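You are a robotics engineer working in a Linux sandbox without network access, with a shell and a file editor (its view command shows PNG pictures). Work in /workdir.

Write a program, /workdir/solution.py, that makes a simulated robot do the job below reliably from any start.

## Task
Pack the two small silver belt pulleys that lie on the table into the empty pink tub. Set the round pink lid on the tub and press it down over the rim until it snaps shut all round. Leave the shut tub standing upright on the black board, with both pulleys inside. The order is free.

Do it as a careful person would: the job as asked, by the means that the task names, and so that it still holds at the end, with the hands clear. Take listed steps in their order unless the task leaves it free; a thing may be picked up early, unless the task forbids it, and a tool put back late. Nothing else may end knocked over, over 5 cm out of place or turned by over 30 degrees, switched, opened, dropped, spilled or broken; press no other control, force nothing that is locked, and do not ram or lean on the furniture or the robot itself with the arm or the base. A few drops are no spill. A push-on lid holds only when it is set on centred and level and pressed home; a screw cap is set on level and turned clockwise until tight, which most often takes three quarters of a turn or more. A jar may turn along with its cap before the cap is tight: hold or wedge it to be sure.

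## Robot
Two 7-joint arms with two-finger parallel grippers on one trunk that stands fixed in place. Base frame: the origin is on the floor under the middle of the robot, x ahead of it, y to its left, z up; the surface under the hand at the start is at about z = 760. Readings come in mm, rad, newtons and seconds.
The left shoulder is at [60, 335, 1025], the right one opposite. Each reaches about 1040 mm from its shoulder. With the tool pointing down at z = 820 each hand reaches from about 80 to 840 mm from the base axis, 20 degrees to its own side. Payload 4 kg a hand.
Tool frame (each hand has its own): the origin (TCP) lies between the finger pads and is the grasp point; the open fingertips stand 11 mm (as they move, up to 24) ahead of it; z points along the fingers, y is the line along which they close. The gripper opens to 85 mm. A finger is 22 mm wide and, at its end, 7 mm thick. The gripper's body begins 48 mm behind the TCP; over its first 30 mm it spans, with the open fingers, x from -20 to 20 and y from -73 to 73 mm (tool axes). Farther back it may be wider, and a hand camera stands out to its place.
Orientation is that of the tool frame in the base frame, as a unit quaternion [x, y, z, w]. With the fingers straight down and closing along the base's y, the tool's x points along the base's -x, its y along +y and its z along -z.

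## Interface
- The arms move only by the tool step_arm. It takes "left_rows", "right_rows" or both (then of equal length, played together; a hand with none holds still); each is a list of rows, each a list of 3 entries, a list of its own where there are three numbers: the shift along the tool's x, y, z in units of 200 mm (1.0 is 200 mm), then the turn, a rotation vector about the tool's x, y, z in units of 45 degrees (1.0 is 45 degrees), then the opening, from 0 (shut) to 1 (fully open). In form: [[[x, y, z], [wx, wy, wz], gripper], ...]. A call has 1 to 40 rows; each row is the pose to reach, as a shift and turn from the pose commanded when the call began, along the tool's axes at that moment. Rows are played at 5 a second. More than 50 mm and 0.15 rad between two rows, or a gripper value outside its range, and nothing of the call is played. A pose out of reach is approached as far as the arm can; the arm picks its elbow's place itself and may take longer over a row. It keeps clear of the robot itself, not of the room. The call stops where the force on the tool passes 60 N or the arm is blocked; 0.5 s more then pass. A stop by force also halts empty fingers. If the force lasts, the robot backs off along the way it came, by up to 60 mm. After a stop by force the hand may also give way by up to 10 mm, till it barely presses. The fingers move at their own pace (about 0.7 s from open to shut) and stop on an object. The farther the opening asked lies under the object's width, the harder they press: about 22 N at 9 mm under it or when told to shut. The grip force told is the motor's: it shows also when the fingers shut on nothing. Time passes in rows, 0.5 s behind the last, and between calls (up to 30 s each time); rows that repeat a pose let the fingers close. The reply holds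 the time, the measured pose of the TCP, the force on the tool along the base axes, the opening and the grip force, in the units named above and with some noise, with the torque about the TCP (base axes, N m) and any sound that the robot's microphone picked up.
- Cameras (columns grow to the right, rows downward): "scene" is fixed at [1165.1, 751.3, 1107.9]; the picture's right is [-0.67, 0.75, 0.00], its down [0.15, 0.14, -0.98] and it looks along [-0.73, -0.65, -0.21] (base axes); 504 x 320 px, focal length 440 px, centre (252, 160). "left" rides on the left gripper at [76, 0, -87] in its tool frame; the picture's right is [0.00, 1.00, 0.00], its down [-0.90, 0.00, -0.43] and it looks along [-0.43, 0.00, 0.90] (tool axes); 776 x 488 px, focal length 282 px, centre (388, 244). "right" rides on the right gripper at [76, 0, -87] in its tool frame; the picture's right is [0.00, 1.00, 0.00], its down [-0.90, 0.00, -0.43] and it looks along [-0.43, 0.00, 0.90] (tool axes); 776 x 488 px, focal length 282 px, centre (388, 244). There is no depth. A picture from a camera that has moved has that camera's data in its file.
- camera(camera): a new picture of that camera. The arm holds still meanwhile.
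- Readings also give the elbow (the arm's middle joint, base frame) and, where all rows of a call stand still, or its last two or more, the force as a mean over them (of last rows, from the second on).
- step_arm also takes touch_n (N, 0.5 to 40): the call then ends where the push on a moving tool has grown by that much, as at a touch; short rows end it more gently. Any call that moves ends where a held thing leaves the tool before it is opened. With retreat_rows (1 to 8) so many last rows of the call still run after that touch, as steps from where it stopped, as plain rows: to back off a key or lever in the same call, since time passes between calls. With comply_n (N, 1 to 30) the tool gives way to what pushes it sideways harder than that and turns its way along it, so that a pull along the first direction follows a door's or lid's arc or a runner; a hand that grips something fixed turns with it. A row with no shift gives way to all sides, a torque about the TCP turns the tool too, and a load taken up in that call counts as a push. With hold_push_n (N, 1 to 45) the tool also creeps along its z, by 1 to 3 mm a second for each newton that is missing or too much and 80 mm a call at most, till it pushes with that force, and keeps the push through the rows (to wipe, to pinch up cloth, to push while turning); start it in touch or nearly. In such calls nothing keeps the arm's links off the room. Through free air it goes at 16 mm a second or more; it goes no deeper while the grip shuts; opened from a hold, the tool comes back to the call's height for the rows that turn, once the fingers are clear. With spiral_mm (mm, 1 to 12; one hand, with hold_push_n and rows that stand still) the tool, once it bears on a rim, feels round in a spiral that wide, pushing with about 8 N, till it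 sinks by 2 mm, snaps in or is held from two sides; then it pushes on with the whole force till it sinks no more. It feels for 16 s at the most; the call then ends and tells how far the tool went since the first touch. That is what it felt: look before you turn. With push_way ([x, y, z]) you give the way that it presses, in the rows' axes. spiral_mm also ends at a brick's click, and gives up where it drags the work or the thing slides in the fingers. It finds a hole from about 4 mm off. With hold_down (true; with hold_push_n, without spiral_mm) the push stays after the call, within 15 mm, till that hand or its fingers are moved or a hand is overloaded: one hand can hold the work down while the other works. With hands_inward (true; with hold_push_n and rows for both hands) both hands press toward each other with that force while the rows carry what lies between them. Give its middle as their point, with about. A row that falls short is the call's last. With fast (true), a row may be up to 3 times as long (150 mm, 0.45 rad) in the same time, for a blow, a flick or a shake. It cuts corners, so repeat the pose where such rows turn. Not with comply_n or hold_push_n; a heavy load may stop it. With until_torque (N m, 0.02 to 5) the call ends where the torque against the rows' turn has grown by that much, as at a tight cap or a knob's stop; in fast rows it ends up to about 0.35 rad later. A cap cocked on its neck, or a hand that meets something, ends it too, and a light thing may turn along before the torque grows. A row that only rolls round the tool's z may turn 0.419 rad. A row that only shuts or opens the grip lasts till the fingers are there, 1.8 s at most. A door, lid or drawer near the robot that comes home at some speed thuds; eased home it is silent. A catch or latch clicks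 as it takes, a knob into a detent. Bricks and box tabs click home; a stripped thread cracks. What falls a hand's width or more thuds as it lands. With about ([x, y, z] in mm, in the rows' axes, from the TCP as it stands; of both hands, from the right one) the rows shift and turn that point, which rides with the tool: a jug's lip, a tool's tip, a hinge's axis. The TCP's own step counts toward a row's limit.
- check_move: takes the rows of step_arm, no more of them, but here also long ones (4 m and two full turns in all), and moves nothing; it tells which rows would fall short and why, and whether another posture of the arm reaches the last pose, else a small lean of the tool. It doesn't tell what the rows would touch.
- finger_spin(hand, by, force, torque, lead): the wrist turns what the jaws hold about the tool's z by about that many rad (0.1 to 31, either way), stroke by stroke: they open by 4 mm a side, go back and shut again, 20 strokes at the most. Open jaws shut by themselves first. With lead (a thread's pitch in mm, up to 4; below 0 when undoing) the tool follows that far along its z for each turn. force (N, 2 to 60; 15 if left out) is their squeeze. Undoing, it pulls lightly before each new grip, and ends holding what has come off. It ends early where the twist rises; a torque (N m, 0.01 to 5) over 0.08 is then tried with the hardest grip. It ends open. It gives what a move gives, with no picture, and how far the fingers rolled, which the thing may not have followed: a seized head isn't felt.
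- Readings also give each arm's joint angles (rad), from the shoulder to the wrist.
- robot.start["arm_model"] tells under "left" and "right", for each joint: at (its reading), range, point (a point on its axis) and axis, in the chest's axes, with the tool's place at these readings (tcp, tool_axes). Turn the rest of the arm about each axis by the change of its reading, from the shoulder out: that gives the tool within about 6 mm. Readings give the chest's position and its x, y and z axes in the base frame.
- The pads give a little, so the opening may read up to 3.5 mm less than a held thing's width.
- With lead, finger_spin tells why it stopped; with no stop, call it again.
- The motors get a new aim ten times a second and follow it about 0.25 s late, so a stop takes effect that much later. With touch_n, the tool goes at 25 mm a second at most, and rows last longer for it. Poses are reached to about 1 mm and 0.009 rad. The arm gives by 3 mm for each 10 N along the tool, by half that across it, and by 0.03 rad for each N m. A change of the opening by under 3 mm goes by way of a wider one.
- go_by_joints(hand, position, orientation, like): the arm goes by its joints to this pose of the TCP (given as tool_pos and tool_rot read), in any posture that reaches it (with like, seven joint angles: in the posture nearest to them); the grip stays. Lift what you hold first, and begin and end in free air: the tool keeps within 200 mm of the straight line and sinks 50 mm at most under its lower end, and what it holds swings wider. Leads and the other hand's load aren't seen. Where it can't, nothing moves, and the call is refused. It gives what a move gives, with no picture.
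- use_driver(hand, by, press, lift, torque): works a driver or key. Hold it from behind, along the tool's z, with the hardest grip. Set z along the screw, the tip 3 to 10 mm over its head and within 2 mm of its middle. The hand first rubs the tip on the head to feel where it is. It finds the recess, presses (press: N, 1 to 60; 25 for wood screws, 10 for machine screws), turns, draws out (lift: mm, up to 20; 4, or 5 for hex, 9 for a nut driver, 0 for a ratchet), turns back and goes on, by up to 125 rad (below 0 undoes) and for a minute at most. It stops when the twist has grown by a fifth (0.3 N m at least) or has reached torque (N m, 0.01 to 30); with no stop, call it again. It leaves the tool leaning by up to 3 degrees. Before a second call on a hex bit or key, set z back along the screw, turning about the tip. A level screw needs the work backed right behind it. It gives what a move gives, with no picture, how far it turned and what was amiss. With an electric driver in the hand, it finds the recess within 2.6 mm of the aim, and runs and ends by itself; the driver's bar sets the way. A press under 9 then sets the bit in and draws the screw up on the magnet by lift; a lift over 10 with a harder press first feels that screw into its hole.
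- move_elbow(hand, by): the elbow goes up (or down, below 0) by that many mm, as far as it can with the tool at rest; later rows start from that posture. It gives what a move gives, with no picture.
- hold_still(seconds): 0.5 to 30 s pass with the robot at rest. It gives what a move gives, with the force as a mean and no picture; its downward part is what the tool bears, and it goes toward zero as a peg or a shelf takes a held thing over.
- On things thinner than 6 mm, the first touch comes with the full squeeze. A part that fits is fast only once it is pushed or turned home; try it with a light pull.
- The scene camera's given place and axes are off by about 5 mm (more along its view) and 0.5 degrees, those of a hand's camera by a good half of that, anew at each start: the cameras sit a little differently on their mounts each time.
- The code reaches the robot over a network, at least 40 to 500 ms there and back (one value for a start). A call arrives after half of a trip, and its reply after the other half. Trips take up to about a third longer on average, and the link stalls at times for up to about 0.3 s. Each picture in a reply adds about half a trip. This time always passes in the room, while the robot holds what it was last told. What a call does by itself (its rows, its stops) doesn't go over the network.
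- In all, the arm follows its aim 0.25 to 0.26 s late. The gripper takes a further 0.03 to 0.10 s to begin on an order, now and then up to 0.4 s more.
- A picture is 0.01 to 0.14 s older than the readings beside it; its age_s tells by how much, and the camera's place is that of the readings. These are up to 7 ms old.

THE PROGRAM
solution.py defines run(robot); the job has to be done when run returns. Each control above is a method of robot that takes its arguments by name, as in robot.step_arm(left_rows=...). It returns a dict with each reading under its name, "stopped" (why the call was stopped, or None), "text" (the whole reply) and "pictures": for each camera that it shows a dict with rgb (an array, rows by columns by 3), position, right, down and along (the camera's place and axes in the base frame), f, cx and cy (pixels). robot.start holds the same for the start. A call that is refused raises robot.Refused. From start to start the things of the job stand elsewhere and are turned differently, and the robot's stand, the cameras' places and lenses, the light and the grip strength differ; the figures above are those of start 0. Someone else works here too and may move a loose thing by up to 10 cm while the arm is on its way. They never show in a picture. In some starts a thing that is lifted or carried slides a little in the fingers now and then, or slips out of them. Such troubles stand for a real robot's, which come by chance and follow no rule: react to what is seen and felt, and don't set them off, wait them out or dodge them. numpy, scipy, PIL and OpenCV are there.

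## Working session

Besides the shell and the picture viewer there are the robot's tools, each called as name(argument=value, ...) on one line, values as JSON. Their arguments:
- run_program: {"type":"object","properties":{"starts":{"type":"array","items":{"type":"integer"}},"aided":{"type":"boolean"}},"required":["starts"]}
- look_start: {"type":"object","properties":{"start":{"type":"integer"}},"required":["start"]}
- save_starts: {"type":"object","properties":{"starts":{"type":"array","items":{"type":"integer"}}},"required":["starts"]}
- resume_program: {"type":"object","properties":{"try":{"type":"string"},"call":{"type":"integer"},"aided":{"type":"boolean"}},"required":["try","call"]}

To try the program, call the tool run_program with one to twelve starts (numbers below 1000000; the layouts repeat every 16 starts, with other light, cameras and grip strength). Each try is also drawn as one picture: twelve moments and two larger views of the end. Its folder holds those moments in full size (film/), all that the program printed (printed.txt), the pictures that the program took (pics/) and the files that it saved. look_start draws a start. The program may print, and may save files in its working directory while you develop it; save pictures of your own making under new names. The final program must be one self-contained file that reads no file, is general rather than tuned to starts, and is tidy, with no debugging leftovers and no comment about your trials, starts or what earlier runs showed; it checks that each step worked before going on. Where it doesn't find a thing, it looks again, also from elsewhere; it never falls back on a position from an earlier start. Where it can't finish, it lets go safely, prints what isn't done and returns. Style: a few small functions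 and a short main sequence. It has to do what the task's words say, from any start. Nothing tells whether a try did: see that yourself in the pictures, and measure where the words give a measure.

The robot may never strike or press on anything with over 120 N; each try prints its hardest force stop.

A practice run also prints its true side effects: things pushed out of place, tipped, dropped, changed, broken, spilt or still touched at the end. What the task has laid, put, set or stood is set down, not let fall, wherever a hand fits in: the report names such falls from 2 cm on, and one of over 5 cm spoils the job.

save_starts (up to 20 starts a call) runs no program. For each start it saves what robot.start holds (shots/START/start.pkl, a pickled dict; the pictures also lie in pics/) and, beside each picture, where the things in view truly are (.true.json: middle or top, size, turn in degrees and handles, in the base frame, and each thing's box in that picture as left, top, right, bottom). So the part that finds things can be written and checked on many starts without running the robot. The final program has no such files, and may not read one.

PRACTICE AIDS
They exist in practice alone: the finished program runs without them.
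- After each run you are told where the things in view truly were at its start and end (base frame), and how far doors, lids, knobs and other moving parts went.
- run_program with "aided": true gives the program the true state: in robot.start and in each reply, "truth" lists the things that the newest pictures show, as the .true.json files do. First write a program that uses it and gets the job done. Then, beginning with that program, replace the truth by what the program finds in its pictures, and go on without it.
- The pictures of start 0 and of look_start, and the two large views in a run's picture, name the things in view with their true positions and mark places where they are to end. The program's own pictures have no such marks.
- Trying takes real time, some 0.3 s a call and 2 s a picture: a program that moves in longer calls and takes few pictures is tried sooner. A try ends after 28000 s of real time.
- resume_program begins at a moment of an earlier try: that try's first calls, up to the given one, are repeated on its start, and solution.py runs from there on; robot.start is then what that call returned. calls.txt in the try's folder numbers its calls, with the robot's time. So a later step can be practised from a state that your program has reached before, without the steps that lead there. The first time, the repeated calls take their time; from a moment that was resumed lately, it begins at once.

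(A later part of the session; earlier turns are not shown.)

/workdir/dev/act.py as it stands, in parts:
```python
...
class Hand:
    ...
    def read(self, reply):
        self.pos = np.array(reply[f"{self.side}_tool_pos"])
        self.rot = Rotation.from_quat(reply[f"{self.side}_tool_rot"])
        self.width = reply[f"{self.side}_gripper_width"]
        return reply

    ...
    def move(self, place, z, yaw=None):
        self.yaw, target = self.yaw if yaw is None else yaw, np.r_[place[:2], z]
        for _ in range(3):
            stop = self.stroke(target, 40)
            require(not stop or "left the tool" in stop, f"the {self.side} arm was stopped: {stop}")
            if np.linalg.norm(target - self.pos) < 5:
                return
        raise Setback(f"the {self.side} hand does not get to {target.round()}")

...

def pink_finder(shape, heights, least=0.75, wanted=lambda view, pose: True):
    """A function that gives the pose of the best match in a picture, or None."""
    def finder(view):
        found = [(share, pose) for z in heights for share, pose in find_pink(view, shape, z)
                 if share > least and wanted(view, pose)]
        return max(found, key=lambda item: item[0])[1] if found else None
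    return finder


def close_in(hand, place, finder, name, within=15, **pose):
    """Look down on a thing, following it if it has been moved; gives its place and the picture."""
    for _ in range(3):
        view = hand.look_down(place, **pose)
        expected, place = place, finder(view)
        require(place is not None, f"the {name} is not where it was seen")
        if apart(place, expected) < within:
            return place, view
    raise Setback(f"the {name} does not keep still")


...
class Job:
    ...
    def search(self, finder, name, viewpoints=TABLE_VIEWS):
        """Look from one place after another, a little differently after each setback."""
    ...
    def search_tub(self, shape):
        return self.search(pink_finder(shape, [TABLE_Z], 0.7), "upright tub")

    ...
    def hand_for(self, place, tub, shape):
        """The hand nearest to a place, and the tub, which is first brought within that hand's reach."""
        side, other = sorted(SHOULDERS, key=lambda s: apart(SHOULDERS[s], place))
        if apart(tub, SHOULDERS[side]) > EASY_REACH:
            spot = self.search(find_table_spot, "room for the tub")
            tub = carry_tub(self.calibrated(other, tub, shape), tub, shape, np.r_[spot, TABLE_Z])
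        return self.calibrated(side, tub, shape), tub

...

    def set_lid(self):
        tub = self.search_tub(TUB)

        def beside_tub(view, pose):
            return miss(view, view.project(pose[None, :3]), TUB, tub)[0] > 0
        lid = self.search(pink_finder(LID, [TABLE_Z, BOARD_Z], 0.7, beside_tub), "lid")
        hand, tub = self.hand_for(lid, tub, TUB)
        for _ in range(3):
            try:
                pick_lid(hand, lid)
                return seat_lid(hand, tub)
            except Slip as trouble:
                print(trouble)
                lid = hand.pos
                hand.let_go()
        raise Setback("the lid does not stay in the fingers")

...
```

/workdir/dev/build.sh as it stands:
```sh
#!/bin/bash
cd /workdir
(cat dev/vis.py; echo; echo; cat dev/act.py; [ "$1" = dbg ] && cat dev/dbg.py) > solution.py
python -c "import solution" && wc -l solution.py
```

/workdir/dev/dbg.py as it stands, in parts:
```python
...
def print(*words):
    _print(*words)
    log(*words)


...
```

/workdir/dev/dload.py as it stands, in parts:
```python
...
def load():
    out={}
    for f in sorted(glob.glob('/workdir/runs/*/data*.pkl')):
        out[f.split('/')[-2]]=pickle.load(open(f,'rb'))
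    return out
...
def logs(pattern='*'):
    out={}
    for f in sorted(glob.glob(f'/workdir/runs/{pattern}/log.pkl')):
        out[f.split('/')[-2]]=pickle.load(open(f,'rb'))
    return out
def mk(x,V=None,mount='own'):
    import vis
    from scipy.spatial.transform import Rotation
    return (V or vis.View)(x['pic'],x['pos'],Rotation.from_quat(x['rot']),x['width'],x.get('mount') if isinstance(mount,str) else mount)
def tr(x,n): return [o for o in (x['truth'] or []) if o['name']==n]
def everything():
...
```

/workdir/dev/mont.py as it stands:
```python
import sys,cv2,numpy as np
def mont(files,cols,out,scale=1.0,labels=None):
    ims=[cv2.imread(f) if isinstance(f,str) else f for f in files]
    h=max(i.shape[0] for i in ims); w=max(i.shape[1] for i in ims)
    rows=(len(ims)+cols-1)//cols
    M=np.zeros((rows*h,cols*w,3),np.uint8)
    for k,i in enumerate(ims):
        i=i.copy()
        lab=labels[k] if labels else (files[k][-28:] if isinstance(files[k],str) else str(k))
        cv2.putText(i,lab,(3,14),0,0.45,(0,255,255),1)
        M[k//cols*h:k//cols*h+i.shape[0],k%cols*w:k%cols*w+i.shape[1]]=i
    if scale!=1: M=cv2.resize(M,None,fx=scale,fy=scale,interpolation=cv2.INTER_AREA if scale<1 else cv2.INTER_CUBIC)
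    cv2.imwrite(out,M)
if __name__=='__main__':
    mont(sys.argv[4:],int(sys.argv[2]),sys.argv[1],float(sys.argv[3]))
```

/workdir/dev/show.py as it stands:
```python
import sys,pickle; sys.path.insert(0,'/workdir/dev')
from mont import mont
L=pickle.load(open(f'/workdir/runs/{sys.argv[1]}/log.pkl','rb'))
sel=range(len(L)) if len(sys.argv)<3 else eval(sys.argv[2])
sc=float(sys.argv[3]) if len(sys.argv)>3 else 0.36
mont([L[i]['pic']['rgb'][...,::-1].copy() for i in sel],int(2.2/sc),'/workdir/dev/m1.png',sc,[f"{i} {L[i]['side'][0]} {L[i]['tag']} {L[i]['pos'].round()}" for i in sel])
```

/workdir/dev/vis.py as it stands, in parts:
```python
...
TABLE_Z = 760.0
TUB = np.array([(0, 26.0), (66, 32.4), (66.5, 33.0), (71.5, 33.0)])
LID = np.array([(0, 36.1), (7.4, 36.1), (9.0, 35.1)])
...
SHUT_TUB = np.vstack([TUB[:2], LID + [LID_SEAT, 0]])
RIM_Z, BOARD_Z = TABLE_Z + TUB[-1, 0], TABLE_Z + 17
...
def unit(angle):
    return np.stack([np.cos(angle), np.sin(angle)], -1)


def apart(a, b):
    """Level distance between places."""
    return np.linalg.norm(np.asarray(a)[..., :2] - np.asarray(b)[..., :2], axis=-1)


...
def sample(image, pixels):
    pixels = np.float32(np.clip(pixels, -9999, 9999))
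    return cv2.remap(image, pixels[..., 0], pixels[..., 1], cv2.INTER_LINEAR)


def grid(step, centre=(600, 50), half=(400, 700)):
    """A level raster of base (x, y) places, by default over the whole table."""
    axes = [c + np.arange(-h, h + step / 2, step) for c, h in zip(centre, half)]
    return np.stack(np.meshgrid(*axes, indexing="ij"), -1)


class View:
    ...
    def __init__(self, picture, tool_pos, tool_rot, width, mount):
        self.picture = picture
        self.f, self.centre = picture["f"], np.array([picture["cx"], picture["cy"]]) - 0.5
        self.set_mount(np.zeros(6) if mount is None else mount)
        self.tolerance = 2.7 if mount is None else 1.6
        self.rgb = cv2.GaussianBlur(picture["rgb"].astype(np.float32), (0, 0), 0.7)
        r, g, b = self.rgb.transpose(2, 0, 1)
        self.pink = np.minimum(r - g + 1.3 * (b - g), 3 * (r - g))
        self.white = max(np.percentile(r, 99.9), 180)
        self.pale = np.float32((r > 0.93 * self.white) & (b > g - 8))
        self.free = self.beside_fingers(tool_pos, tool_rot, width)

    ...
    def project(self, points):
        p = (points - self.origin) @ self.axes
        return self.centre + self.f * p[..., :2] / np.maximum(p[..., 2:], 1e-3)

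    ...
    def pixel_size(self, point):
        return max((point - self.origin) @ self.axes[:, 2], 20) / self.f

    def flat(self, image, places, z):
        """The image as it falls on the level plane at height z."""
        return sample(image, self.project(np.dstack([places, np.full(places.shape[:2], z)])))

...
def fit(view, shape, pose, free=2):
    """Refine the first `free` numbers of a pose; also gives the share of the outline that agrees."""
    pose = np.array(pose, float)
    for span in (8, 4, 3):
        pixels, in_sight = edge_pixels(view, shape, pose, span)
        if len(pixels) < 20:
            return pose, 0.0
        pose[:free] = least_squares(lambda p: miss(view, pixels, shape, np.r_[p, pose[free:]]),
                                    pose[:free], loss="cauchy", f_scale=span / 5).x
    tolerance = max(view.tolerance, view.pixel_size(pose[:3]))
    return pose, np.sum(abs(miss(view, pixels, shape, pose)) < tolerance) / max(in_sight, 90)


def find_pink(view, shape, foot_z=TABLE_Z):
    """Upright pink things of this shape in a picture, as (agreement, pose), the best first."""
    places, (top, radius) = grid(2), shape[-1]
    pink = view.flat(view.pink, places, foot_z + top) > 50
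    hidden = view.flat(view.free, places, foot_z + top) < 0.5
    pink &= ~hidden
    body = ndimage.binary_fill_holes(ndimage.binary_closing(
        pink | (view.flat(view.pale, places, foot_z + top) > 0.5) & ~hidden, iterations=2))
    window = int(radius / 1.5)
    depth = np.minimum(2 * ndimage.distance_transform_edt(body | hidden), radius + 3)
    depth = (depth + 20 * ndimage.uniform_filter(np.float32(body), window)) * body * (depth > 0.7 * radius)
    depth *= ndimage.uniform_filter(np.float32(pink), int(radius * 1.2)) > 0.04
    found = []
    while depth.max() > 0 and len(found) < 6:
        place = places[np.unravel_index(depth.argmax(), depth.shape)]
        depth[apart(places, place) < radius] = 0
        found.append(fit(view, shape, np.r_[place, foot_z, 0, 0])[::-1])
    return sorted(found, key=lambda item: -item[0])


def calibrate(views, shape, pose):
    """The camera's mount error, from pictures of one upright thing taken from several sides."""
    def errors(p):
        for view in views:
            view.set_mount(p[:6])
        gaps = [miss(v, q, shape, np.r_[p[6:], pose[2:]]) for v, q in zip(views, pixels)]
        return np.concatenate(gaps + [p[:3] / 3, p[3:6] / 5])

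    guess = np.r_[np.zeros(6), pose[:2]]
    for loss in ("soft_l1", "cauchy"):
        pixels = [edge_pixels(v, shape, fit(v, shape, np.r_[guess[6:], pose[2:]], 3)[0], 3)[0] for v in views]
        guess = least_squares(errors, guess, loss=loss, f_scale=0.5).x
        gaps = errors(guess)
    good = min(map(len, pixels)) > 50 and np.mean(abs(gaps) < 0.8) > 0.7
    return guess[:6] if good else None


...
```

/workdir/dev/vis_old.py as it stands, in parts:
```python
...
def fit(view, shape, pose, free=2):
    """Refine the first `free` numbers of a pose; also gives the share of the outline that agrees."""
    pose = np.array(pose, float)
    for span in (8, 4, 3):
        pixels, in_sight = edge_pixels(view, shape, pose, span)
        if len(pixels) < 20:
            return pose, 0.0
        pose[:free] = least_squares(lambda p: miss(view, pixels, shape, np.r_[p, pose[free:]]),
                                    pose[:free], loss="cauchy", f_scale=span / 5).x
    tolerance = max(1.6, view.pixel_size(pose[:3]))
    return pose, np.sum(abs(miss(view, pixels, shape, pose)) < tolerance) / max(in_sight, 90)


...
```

run_program(starts=[12], aided=true)

```text
start 12: the program ran to its end; ended at 269 s after 125 calls; force stops 0; side effects: none; picture: runs/017_start12/film.png
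truly, at the start (base frame, mm): belt pulley middle [494.0, 206.0, 768.0], turned -68.0 degrees; pink tub middle [618.0, -206.0, 796.0], turned -178.0 degrees; belt pulley middle [640.0, -84.0, 768.0], turned -136.0 degrees; black board middle [834.0, 223.0, 768.0], turned -92.0 degrees; pink tub lid middle [530.0, -190.0, 765.0], turned -90.0 degrees; yellow sticky flag middle [735.0, 248.0, 777.0], turned 85.0 degrees
truly, at the end (base frame, mm): belt pulley middle [494.0, 206.0, 768.0], turned -68.0 degrees; pink tub middle [467.0, 3.0, 796.0], turned -177.0 degrees; belt pulley middle [457.0, 13.0, 772.0], turned 156.0 degrees; black board middle [834.0, 223.0, 768.0], turned -92.0 degrees; pink tub lid middle [530.0, -190.0, 765.0], turned -90.0 degrees; marker pen middle [710.0, -350.0, 769.0], turned -78.0 degrees; sponge middle [720.0, -520.0, 776.0]; flux remover bottle trigger middle [740.0, -709.0, 940.0], turned to -0.0 degrees (shut 0.0, open 20.0)
truly, parts that move: flux remover bottle trigger turns from 0 (shut) to 20 (open) degrees: -0 at the start, -0 to -0 on the way, -0 at the end
pack_pulley: the fingers have not closed on the thing
pack_pulley: the tub is not where it was seen
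pack_pulley: the tub is not where it was seen
pack_pulley: the tub is not where it was seen
pack_pulley: the tub is not where it was seen
pack_pulley: the tub is not where it was seen
pack_pulley: the tub is not where it was seen
pack_pulley: the tub is not where it was seen
pack_pulley: the tub is not where it was seen
pack_pulley: the tub is not where it was seen
pack_pulley: the tub is not where it was seen
pack_pulley: the tub is not where it was seen
NOT done: second pulley packed
NOT done: lid set on
NOT done: lid pressed home
NOT done: tub stood on the board
```

```bash
cd /workdir && head -20 runs/017_start12/dbg.txt; python - <<'E'
import sys; sys.path.insert(0,'dev')
from dload import *; from vis import *
np.set_printoptions(precision=1,suppress=True,linewidth=200)
L=logs('017*')['017_start12']
for i,x in enumerate(L):
    if 'calibrated' in x['tag'] and 'close_in' in x['tag']:
        v=mk(x); f=find_pink(v,TUB); p3=fit(v,TUB,f[0][1],3)
        print(i,x['side'],x['pos'],[(round(a,2),p[:2]) for a,p in f[:1]],p3[0][:3],round(p3[1],2),tr(x,'pink tub')[0]['centre'])
E
python dev/show.py 017_start12 "range(20,26)" 0.7
```

```text
[7] pack_pulley: the fingers have not closed on the thing
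[10] between fingers [-0.5  0.1  0.   0.   0. ] 0.85
[11] carried [ 616.5 -206.9  782.9    0.6    1.2] 0.92
[11] set down True 761.10
[13] pack_pulley: the tub is not where it was seen
[17] in tub True [464.5   4.1 815.7]
[18] change 728
[18] done: first pulley packed
[20] pack_pulley: the tub is not where it was seen
[22] pack_pulley: the tub is not where it was seen
[24] pack_pulley: the tub is not where it was seen
[26] pack_pulley: the tub is not where it was seen
[28] pack_pulley: the tub is not where it was seen
[30] pack_pulley: the tub is not where it was seen
[32] pack_pulley: the tub is not where it was seen
[34] pack_pulley: the tub is not where it was seen
[36] pack_pulley: the tub is not where it was seen
[38] pack_pulley: the tub is not where it was seen
[38] NOT done: second pulley packed
[38] NOT done: lid set on
1 right [ 590.  -207.2  960.4] [(np.float64(0.9), array([ 619.6, -206.8]))] [ 619.6 -206.8  760. ] 0.9 [618.0, -206.0, 796.0]
12 left [435.6   2.3 961.3] [(np.float64(0.73), array([471.6,   1. ]))] [472.    0.9 771.8] 1.0 [468.0, 2.0, 796.0]
19 left [436.9   6.1 960.8] [(np.float64(0.72), array([471.4,   1.4]))] [471.8   1.9 772. ] 1.0 [467.0, 3.0, 796.0]
21 left [436.4   5.4 957. ] [(np.float64(0.68), array([471.3,   2.3]))] [471.7   2.1 772.3] 1.0 [467.0, 3.0, 796.0]
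23 left [435.3   3.3 959.2] [(np.float64(0.69), array([470.5,   0.1]))] [472.    2.1 771.8] 1.0 [467.0, 3.0, 796.0]
25 left [435.5   5.5 958.5] [(np.float64(0.73), array([471.5,   1.3]))] [471.9   2.1 772.3] 1.0 [467.0, 3.0, 796.0]
27 left [435.5   1.9 962.3] [(np.float64(0.72), array([471.6,   1.8]))] [471.9   2.1 771.9] 1.0 [467.0, 3.0, 796.0]
29 left [437.    3.2 963.3] [(np.float64(0.71), array([471.3,   2.1]))] [471.7   2.3 772.9] 1.0 [467.0, 3.0, 796.0]
31 left [435.4   2.3 958.9] [(np.float64(0.69), array([470.5,   0.1]))] [471.8   1.9 772.3] 1.0 [467.0, 3.0, 796.0]
33 left [437.    4.6 955.9] [(np.float64(0.67), array([471.3,   2.5]))] [471.8   2.  772.5] 1.0 [467.0, 3.0, 796.0]
35 left [437.7   5.7 960.5] [(np.float64(0.68), array([471.4,   1.8]))] [471.8   2.  772.6] 1.0 [467.0, 3.0, 796.0]
37 left [437.    4.1 960. ] [(np.float64(0.72), array([471. ,   1.7]))] [471.4   1.7 771.8] 1.0 [467.0, 3.0, 796.0]
```

View /workdir/dev/m1.png

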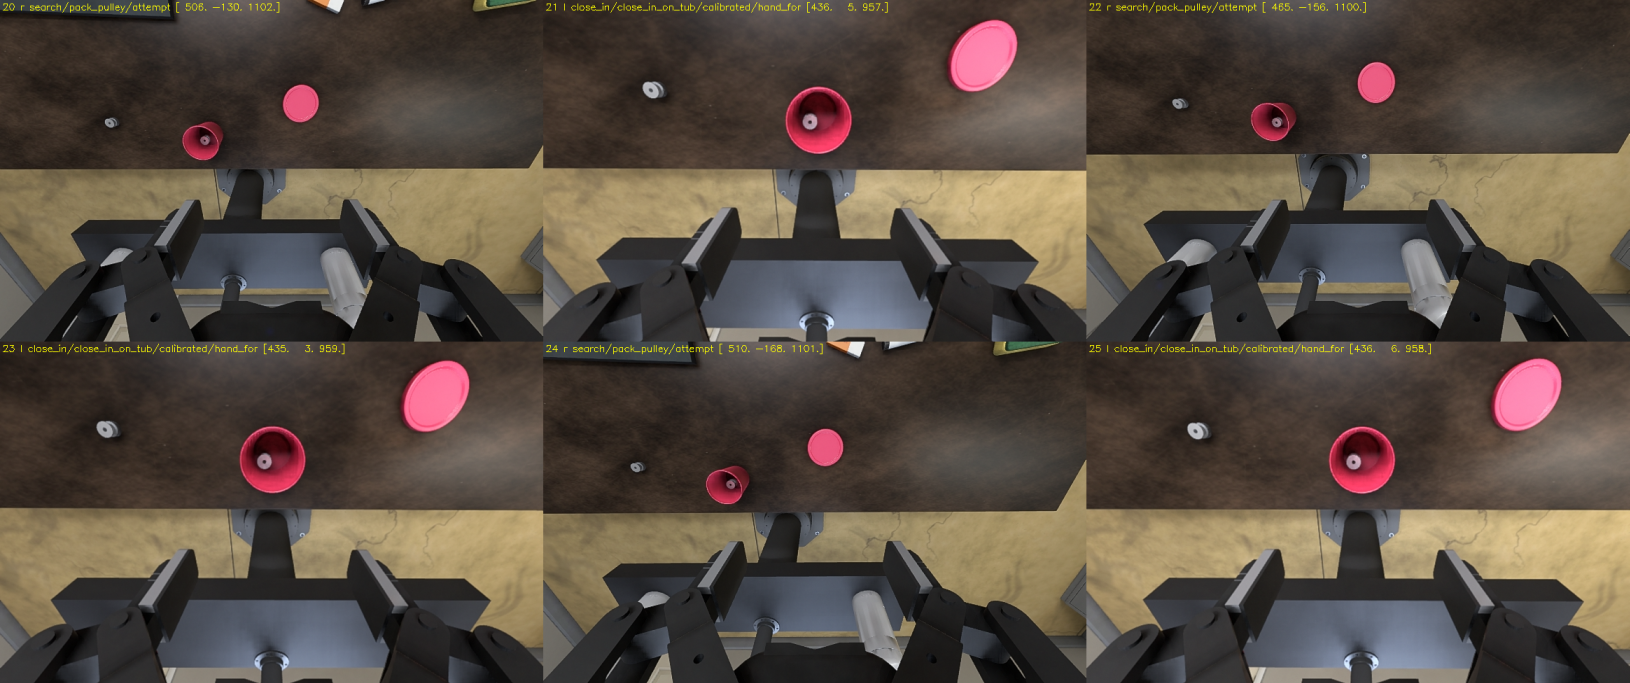

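```bash
cd /workdir && cat > dev/t9.py <<'E'
import sys; sys.path.insert(0,'dev')
from dload import *; from vis import *; from mont import mont
from multiprocessing import Pool
cv2.setNumThreads(1)
np.set_printoptions(precision=2,suppress=True,linewidth=200)
E=[e for e in everything() if e[2]['width']>30 or e[2]['width']<25]
def one(j):
    k,i,x=E[j]; v=mk(x); out=[]
    T=tr(x,'pink tub'); Ld=tr(x,'pink tub lid')
    for name,o in [('tub',t) for t in T]+[('lid',l) for l in Ld]:
        if o.get('tilt') : continue
        c=np.array(o['centre']); z0=o['foot_top_z'][0]
        shape=TUB if name=='tub' else LID
        if name=='tub' and (not Ld and i>20 or Ld and apart(Ld[0]['centre'],c)<50):
            if Ld and abs(Ld[0]['foot_top_z'][0]-z0-66.3)>2: continue
            name,shape='shut?',SHUT_TUB
        if name=='lid' and z0>780: continue
        ring=np.r_[c[:2],z0+shape[-1,0]]+np.c_[unit(np.arange(8)*np.pi/4)*33,np.zeros(8)]
        if sample(v.free,v.project(ring)[None]).mean()<0.8: continue
        p,a=fit(v,shape,np.r_[c[:2],z0,0,0],3)
        g=grid(2,p[:2],(26,26)); m=(apart(g,p)<26)&(v.flat(v.free,g,p[2]+shape[-1,0])>0.5)
        r=v.flat(v.rgb,g,p[2]+shape[-1,0])[m][:,0]
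        lo,hi=np.percentile(r,[10,90])
        im=v.flat(x['pic']['rgb'],grid(1,p[:2],(45,45)),p[2]+shape[-1,0])[...,::-1].copy()
        out.append((name,1-lo/hi,a,p[2]-z0,x.get('mount') is not None,apart(c,v.origin),k,i,im))
    return out
R=sum(Pool().map(one,range(len(E))),[])
pickle.dump(R,open('dev/r9.pkl','wb'))
for n in ('tub','lid','shut?'):
    a=np.array([r[1:6] for r in R if r[0]==n],float)
    print(n,len(a),'shade',np.percentile(a[:,0],[0,1,5,50,95,99,100]),'share',np.percentile(a[:,1],[0,1,5,50]))
    for cal in (0,1):
        b=a[(a[:,3]==cal)&(a[:,1]>0.7)]; print('   cal',cal,len(b),'dz',np.percentile(b[:,2],[0,1,5,50,95,99,100]))
B=sorted([r for r in R if r[0]=='tub'],key=lambda r:r[1])[:16]+sorted([r for r in R if r[0]=='lid'],key=lambda r:-r[1])[:16]+sorted([r for r in R if r[0]=='shut?'],key=lambda r:-r[1])[:16]
mont([r[-1] for r in B],16,'dev/m1.png',1.1,['%.2f %d'%(r[1],r[5]) for r in B])
E
time python dev/t9.py
```

```text
tub 341 shade [0.05 0.13 0.35 0.67 0.82 0.86 0.86] share [0.77 0.85 0.93 1.  ]
   cal 0 201 dz [-14.61 -12.31  -6.01   0.02   4.89  11.97  12.17]
   cal 1 140 dz [-4.11 -2.97 -2.57  0.08  0.73  1.43  1.75]
lid 375 shade [0.   0.   0.   0.01 0.02 0.13 0.19] share [0.   0.54 0.88 1.  ]
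   cal 0 212 dz [-18.65 -14.58  -9.59   0.15   7.06  10.36  10.58]
   cal 1 157 dz [-6.89 -6.21 -5.25 -0.51  1.02  1.43  3.  ]
shut? 22 shade [0.   0.   0.   0.   0.01 0.02 0.03] share [0.93 0.94 0.98 1.  ]Traceback (most recent call last):
  File "/workdir/dev/t9.py", line 33, in <module>
    b=a[(a[:,3]==cal)&(a[:,1]>0.7)]; print('   cal',cal,len(b),'dz',np.percentile(b[:,2],[0,1,5,50,95,99,100]))
                                                                    ~~~~~~~~~~~~~^^^^^^^^^^^^^^^^^^^^^^^^^^^^^
    return _quantile_unchecked(
        a, q, axis, out, overwrite_input, method, keepdims, weights)
    return _ureduce(a,
                    func=_quantile_ureduce_func,
    ...<5 lines>...
                    overwrite_input=overwrite_input,
                    method=method)
    r = func(a, **kwargs)
    result = _quantile(arr,
                       quantiles=q,
    ...<2 lines>...
                       out=out,
                       weights=wgt)
    slices_having_nans = np.isnan(arr[-1, ...])
                                  ~~~^^^^^^^^^
IndexError: index -1 is out of bounds for axis 0 with size 0

real	0m43.178s
user	1m0.467s
sys	0m6.374s
```

View /workdir/dev/m1.png

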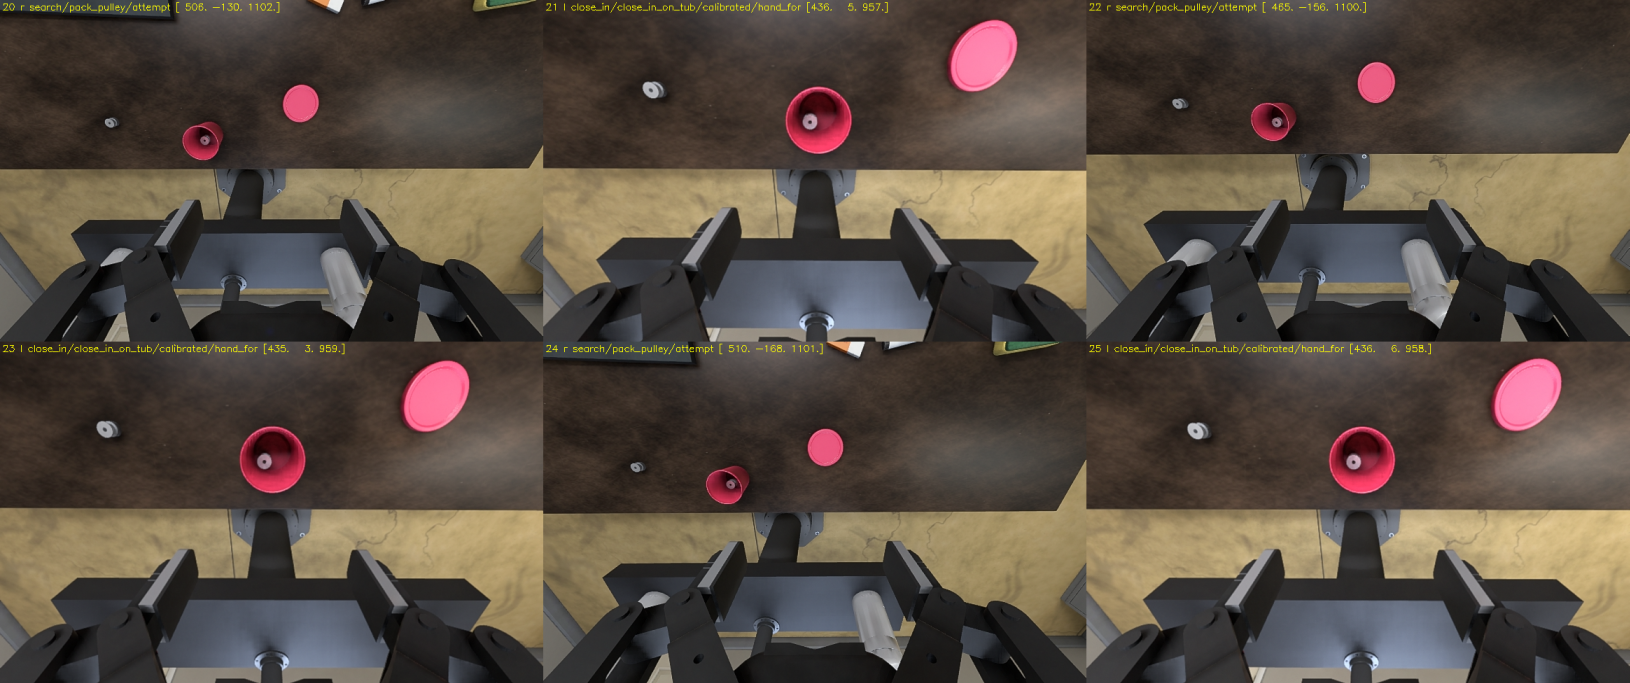

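```bash
cd /workdir && python - <<'E'
import sys; sys.path.insert(0,'dev')
import pickle; from mont import mont
R=pickle.load(open('dev/r9.pkl','rb'))
B=sorted([r for r in R if r[0]=='tub'],key=lambda r:r[1])[:14]+sorted([r for r in R if r[0]=='lid'],key=lambda r:-r[1])[:14]
mont([r[-1] for r in B],14,'dev/m1.png',1.1,['%.2f %d'%(r[1],r[5]) for r in B])
E
```

```text
(no output)
```

View /workdir/dev/m1.png

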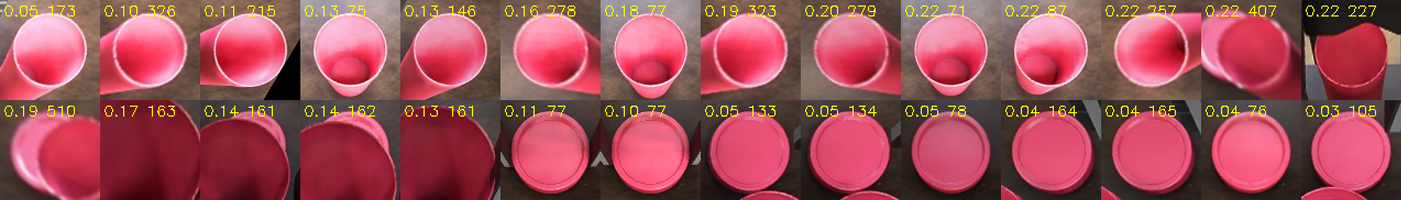

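```bash
cd /workdir && python - <<'E'
import sys; sys.path.insert(0,'dev')
import pickle,numpy as np,cv2
np.set_printoptions(precision=2,suppress=True,linewidth=200)
R=pickle.load(open('dev/r9.pkl','rb'))
y,x=np.mgrid[-45:46,-45:46]; m=np.hypot(x,y)<26
for nm,w in (('R',[0,0,1]),('sum',[1,1,1]),('R+G',[0,1,1]),('2R+G',[0,1,2])):
  for n in ('tub','lid','shut?'):
    s=[]
    for r in R:
        if r[0]==n and r[2]>0.75:
            lo,hi=np.percentile((cv2.GaussianBlur(r[-1],(0,0),1)@np.array(w,float))[m],[10,90]); s.append(1-lo/hi)
    s=np.sort(s); print(nm,n,s[:8] if n=='tub' else s[-12:])
E
```

```text
R tub [0.06 0.09 0.11 0.13 0.13 0.16 0.19 0.19]
R lid [0.03 0.03 0.03 0.03 0.04 0.04 0.05 0.05 0.06 0.06 0.1  0.11]
R shut? [0.   0.   0.   0.   0.   0.   0.   0.   0.01 0.01 0.01 0.03]
sum tub [0.26 0.26 0.37 0.42 0.43 0.43 0.44 0.44]
sum lid [0.07 0.07 0.07 0.07 0.07 0.07 0.07 0.07 0.09 0.1  0.11 0.12]
sum shut? [0.03 0.03 0.03 0.03 0.03 0.03 0.03 0.05 0.05 0.06 0.07 0.1 ]
R+G tub [0.25 0.25 0.35 0.36 0.36 0.38 0.38 0.38]
R+G lid [0.05 0.06 0.06 0.06 0.06 0.06 0.06 0.06 0.08 0.08 0.1  0.11]
R+G shut? [0.02 0.02 0.02 0.02 0.02 0.03 0.03 0.04 0.04 0.04 0.06 0.08]
2R+G tub [0.24 0.25 0.25 0.25 0.28 0.28 0.28 0.3 ]
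2R+G lid [0.04 0.04 0.04 0.05 0.05 0.05 0.06 0.06 0.06 0.06 0.1  0.11]
2R+G shut? [0.01 0.01 0.01 0.01 0.01 0.02 0.02 0.03 0.03 0.03 0.04 0.05]
```

```bash
cd /workdir && python - <<'E'
s=open('dev/vis.py').read()
s=s.replace("        self.tolerance = 2.7 if mount is None else 1.6\n","        self.height_slack = 18 if mount is None else 4\n")
s=s.replace("    tolerance = max(view.tolerance, view.pixel_size(pose[:3]))\n","    tolerance = max(1.6, view.pixel_size(pose[:3]))\n")
old=s[s.index("def find_pink("):s.index("def calibrate(")]
new='''def looks_hollow(view, pose, top):
    """Whether the top of a round thing is shaded like an open tub's inside rather than plain like a lid."""
    places = grid(2, pose[:2], (26, 26))
    seen = (apart(places, pose) < 26) & (view.flat(view.free, places, pose[2] + top) > 0.5)
    light = np.sort(view.flat(view.rgb, places, pose[2] + top)[seen].sum(1))
    return len(light) > 50 and light[len(light) // 10] < 0.78 * light[-len(light) // 10]


def find_pink(view, shape, foot_z):
    """Upright pink things of this shape with their foot at this height, as (agreement, pose)."""
    places, (top, radius) = grid(2), shape[-1]
    pink = view.flat(view.pink, places, foot_z + top) > 50
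    hidden = view.flat(view.free, places, foot_z + top) < 0.5
    pink &= ~hidden
    body = ndimage.binary_fill_holes(ndimage.binary_closing(
        pink | (view.flat(view.pale, places, foot_z + top) > 0.5) & ~hidden, iterations=2))
    window = int(radius / 1.5)
    depth = np.minimum(2 * ndimage.distance_transform_edt(body | hidden), radius + 3)
    depth = (depth + 20 * ndimage.uniform_filter(np.float32(body), window)) * body * (depth > 0.7 * radius)
    depth *= ndimage.uniform_filter(np.float32(pink), int(radius * 1.2)) > 0.04
    found = []
    for _ in range(6):
        if depth.max() <= 0:
            break
        place = places[np.unravel_index(depth.argmax(), depth.shape)]
        depth[apart(places, place) < radius] = 0
        pose, _ = fit(view, shape, np.r_[place, foot_z, 0, 0])
        floating, share = fit(view, shape, pose, 3)
        off = abs(floating[2] - foot_z) / (view.height_slack + 7 * view.pixel_size(pose[:3]))
        if off < 1 and looks_hollow(view, pose, top) == (shape is TUB):
            found.append((share - 0.05 * off, pose))
    return found


'''
s=s.replace(old,new)
open('dev/vis.py','w').write(s)
s=open('dev/act.py').read()
old=s[s.index("def pink_finder("):s.index("def close_in(")]
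new='''def pink_finder(shape, heights):
    """A function that gives the pose of the best match in a picture, or None."""
    def finder(view):
        found = [item for z in heights for item in find_pink(view, shape, z) if item[0] > 0.7]
        return max(found, key=lambda item: item[0])[1] if found else None
    return finder


'''
s=s.replace(old,new)
s=s.replace("pink_finder(shape, [TABLE_Z], 0.7)","pink_finder(shape, [TABLE_Z])")
old=s[s.index("    def set_lid(self):"):s.index("        for _ in range(3):\n            try:\n                pick_lid")]
new='''    def set_lid(self):
        lid = self.search(pink_finder(LID, [TABLE_Z, BOARD_Z, RIM_Z - 2]), "lid")
        tub = np.r_[lid[:2], TABLE_Z, 0, 0] if lid[2] > BOARD_Z else self.search_tub(TUB)
        hand, tub = self.hand_for(lid, tub, TUB)
'''
s=s.replace(old,new)
open('dev/act.py','w').write(s)
E
cat > dev/t5.py <<'E'
import sys; sys.path.insert(0,'dev')
from dload import *; from vis import *; from mont import mont
from multiprocessing import Pool
cv2.setNumThreads(1)
np.set_printoptions(precision=2,suppress=True,linewidth=200)
E=[e for e in everything() if e[2]['tag'] in('survey','board','lid','tub') or e[0]=='shots' or e[2]['tag'].startswith(('search','close_in'))]
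E=[e for e in E if not (e[0] in('011_start11','011_start3','015_start3') and e[1]>16) and (len(sys.argv)<2 or e[0]>=sys.argv[1] and e[0]!='shots')]
def crop(x,c,z):
    return mk(x).flat(x['pic']['rgb'],grid(1.3,c[:2],(58,58)),z)[...,::-1].copy()
def one(j):
    k,i,x=E[j]; v=mk(x); out=[]
    T=[t for t in tr(x,'pink tub')]; Ld=tr(x,'pink tub lid')
    shut=T and (not Ld and i>20 or Ld and apart(Ld[0]['centre'],T[0]['centre'])<10)
    held=Ld and Ld[0]['foot_top_z'][0]>780 and not shut
    for name,shape,zs,O in ([('shut',SHUT_TUB,[T[0]['foot_top_z'][0]],T)] if shut else [('tub',TUB,[760],T)]+([] if held else [('lid',LID,[760,777,RIM_Z-2],Ld)])):
        f=sorted([q for z in zs for q in find_pink(v,shape,z) if q[0]>0.7],key=lambda q:-q[0])
        if f and (not O or apart(f[0][1],O[0]['centre'])>25 or f[0][1][2]>O[0]['foot_top_z'][0]+20): out.append(('FP',name,crop(x,f[0][1],f[0][1][2]+shape[-1,0]),'FP %s %.2f'%(name,f[0][0]),k,i,f[0][1][2]))
        elif f: out.append(('hit',name,f[0][0],apart(f[0][1],O[0]['centre'])))
        elif O and not O[0].get('tilt'):
            c=np.array(O[0]['centre']); z=O[0]['foot_top_z'][1]
            ring=np.r_[c[:2],z]+np.c_[unit(np.arange(8)*np.pi/4)*36,np.zeros(8)]
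            if sample(v.free,v.project(ring)[None]).mean()>0.8: out.append(('miss',name,crop(x,c,z),'m %s %d'%(name,apart(c,v.origin)),k,i,x['tag'][:30]))
    return out
R=sum(Pool().map(one,range(len(E))),[])
for n in ('tub','lid','shut'):
    a=np.array([r[2:] for r in R if r[:2]==('hit',n)])
    if len(a): print(n,len(a),'share',np.percentile(a[:,0],[0,1,5,50]),'err',np.percentile(a[:,1],[50,95,100]),'miss',sum(r[:2]==('miss',n) for r in R))
B=[r for r in R if r[0]=='FP']+[r for r in R if r[0]=='miss']
print([r[3:] for r in B if r[0]=='FP' or 'on_tub' in r[-1] or 'pick_lid' in r[-1]][:20])
if B: mont([r[2] for r in B[:48]],16,'dev/m1.png',1.1,[r[3] for r in B])
E
time python dev/t5.py
```

```text
tub 273 share [0.73 0.74 0.88 1.  ] err [ 1.38  6.61 13.13] miss 0
lid 256 share [0.7  0.72 0.83 0.99] err [ 1.89  7.06 10.86] miss 2
shut 22 share [0.76 0.8  0.97 1.  ] err [0.8  1.55 2.59] miss 0
[]
real	7m42.264s
user	12m24.773s
sys	1m8.164s
```

View /workdir/dev/m1.png

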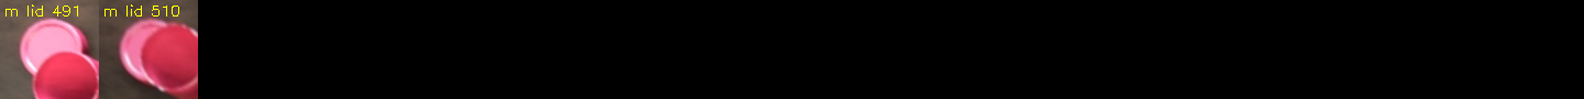

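```bash
cd /workdir && sed -i 's/if item\[0\] > 0.7\]/if item[0] > 0.62]/' dev/act.py && sed -i 's/if q\[0\]>0.7\]/if q[0]>0.62]/' dev/t5.py && dev/build.sh dbg && nproc
```

```text
742 solution.py
2
```

run_program(starts=[12], aided=true)

```text
start 12: the program ran to its end; ended at 252 s after 140 calls; force stops 0; side effects: none; picture: runs/018_start12/film.png
truly, at the start (base frame, mm): belt pulley middle [494.0, 206.0, 768.0], turned -68.0 degrees; pink tub middle [618.0, -206.0, 796.0], turned -178.0 degrees; belt pulley middle [640.0, -84.0, 768.0], turned -136.0 degrees; black board middle [834.0, 223.0, 768.0], turned -92.0 degrees; pink tub lid middle [530.0, -190.0, 765.0], turned -90.0 degrees; yellow sticky flag middle [735.0, 248.0, 777.0], turned 85.0 degrees
truly, at the end (base frame, mm): pink tub middle [737.0, 157.0, 813.0], turned -172.0 degrees; black board middle [834.0, 223.0, 768.0], turned -92.0 degrees; marker pen middle [710.0, -350.0, 769.0], turned -78.0 degrees; sponge middle [720.0, -520.0, 776.0]; flux remover bottle trigger middle [740.0, -709.0, 940.0], turned to -0.0 degrees (shut 0.0, open 20.0)
truly, parts that move: flux remover bottle trigger turns from 0 (shut) to 20 (open) degrees: -0 at the start, -0 to -0 on the way, -0 at the end; cardboard box lid turns from 0 (shut) to 150 (open) degrees: -0 at the start, -0 to -0 on the way, -0 at the end
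```

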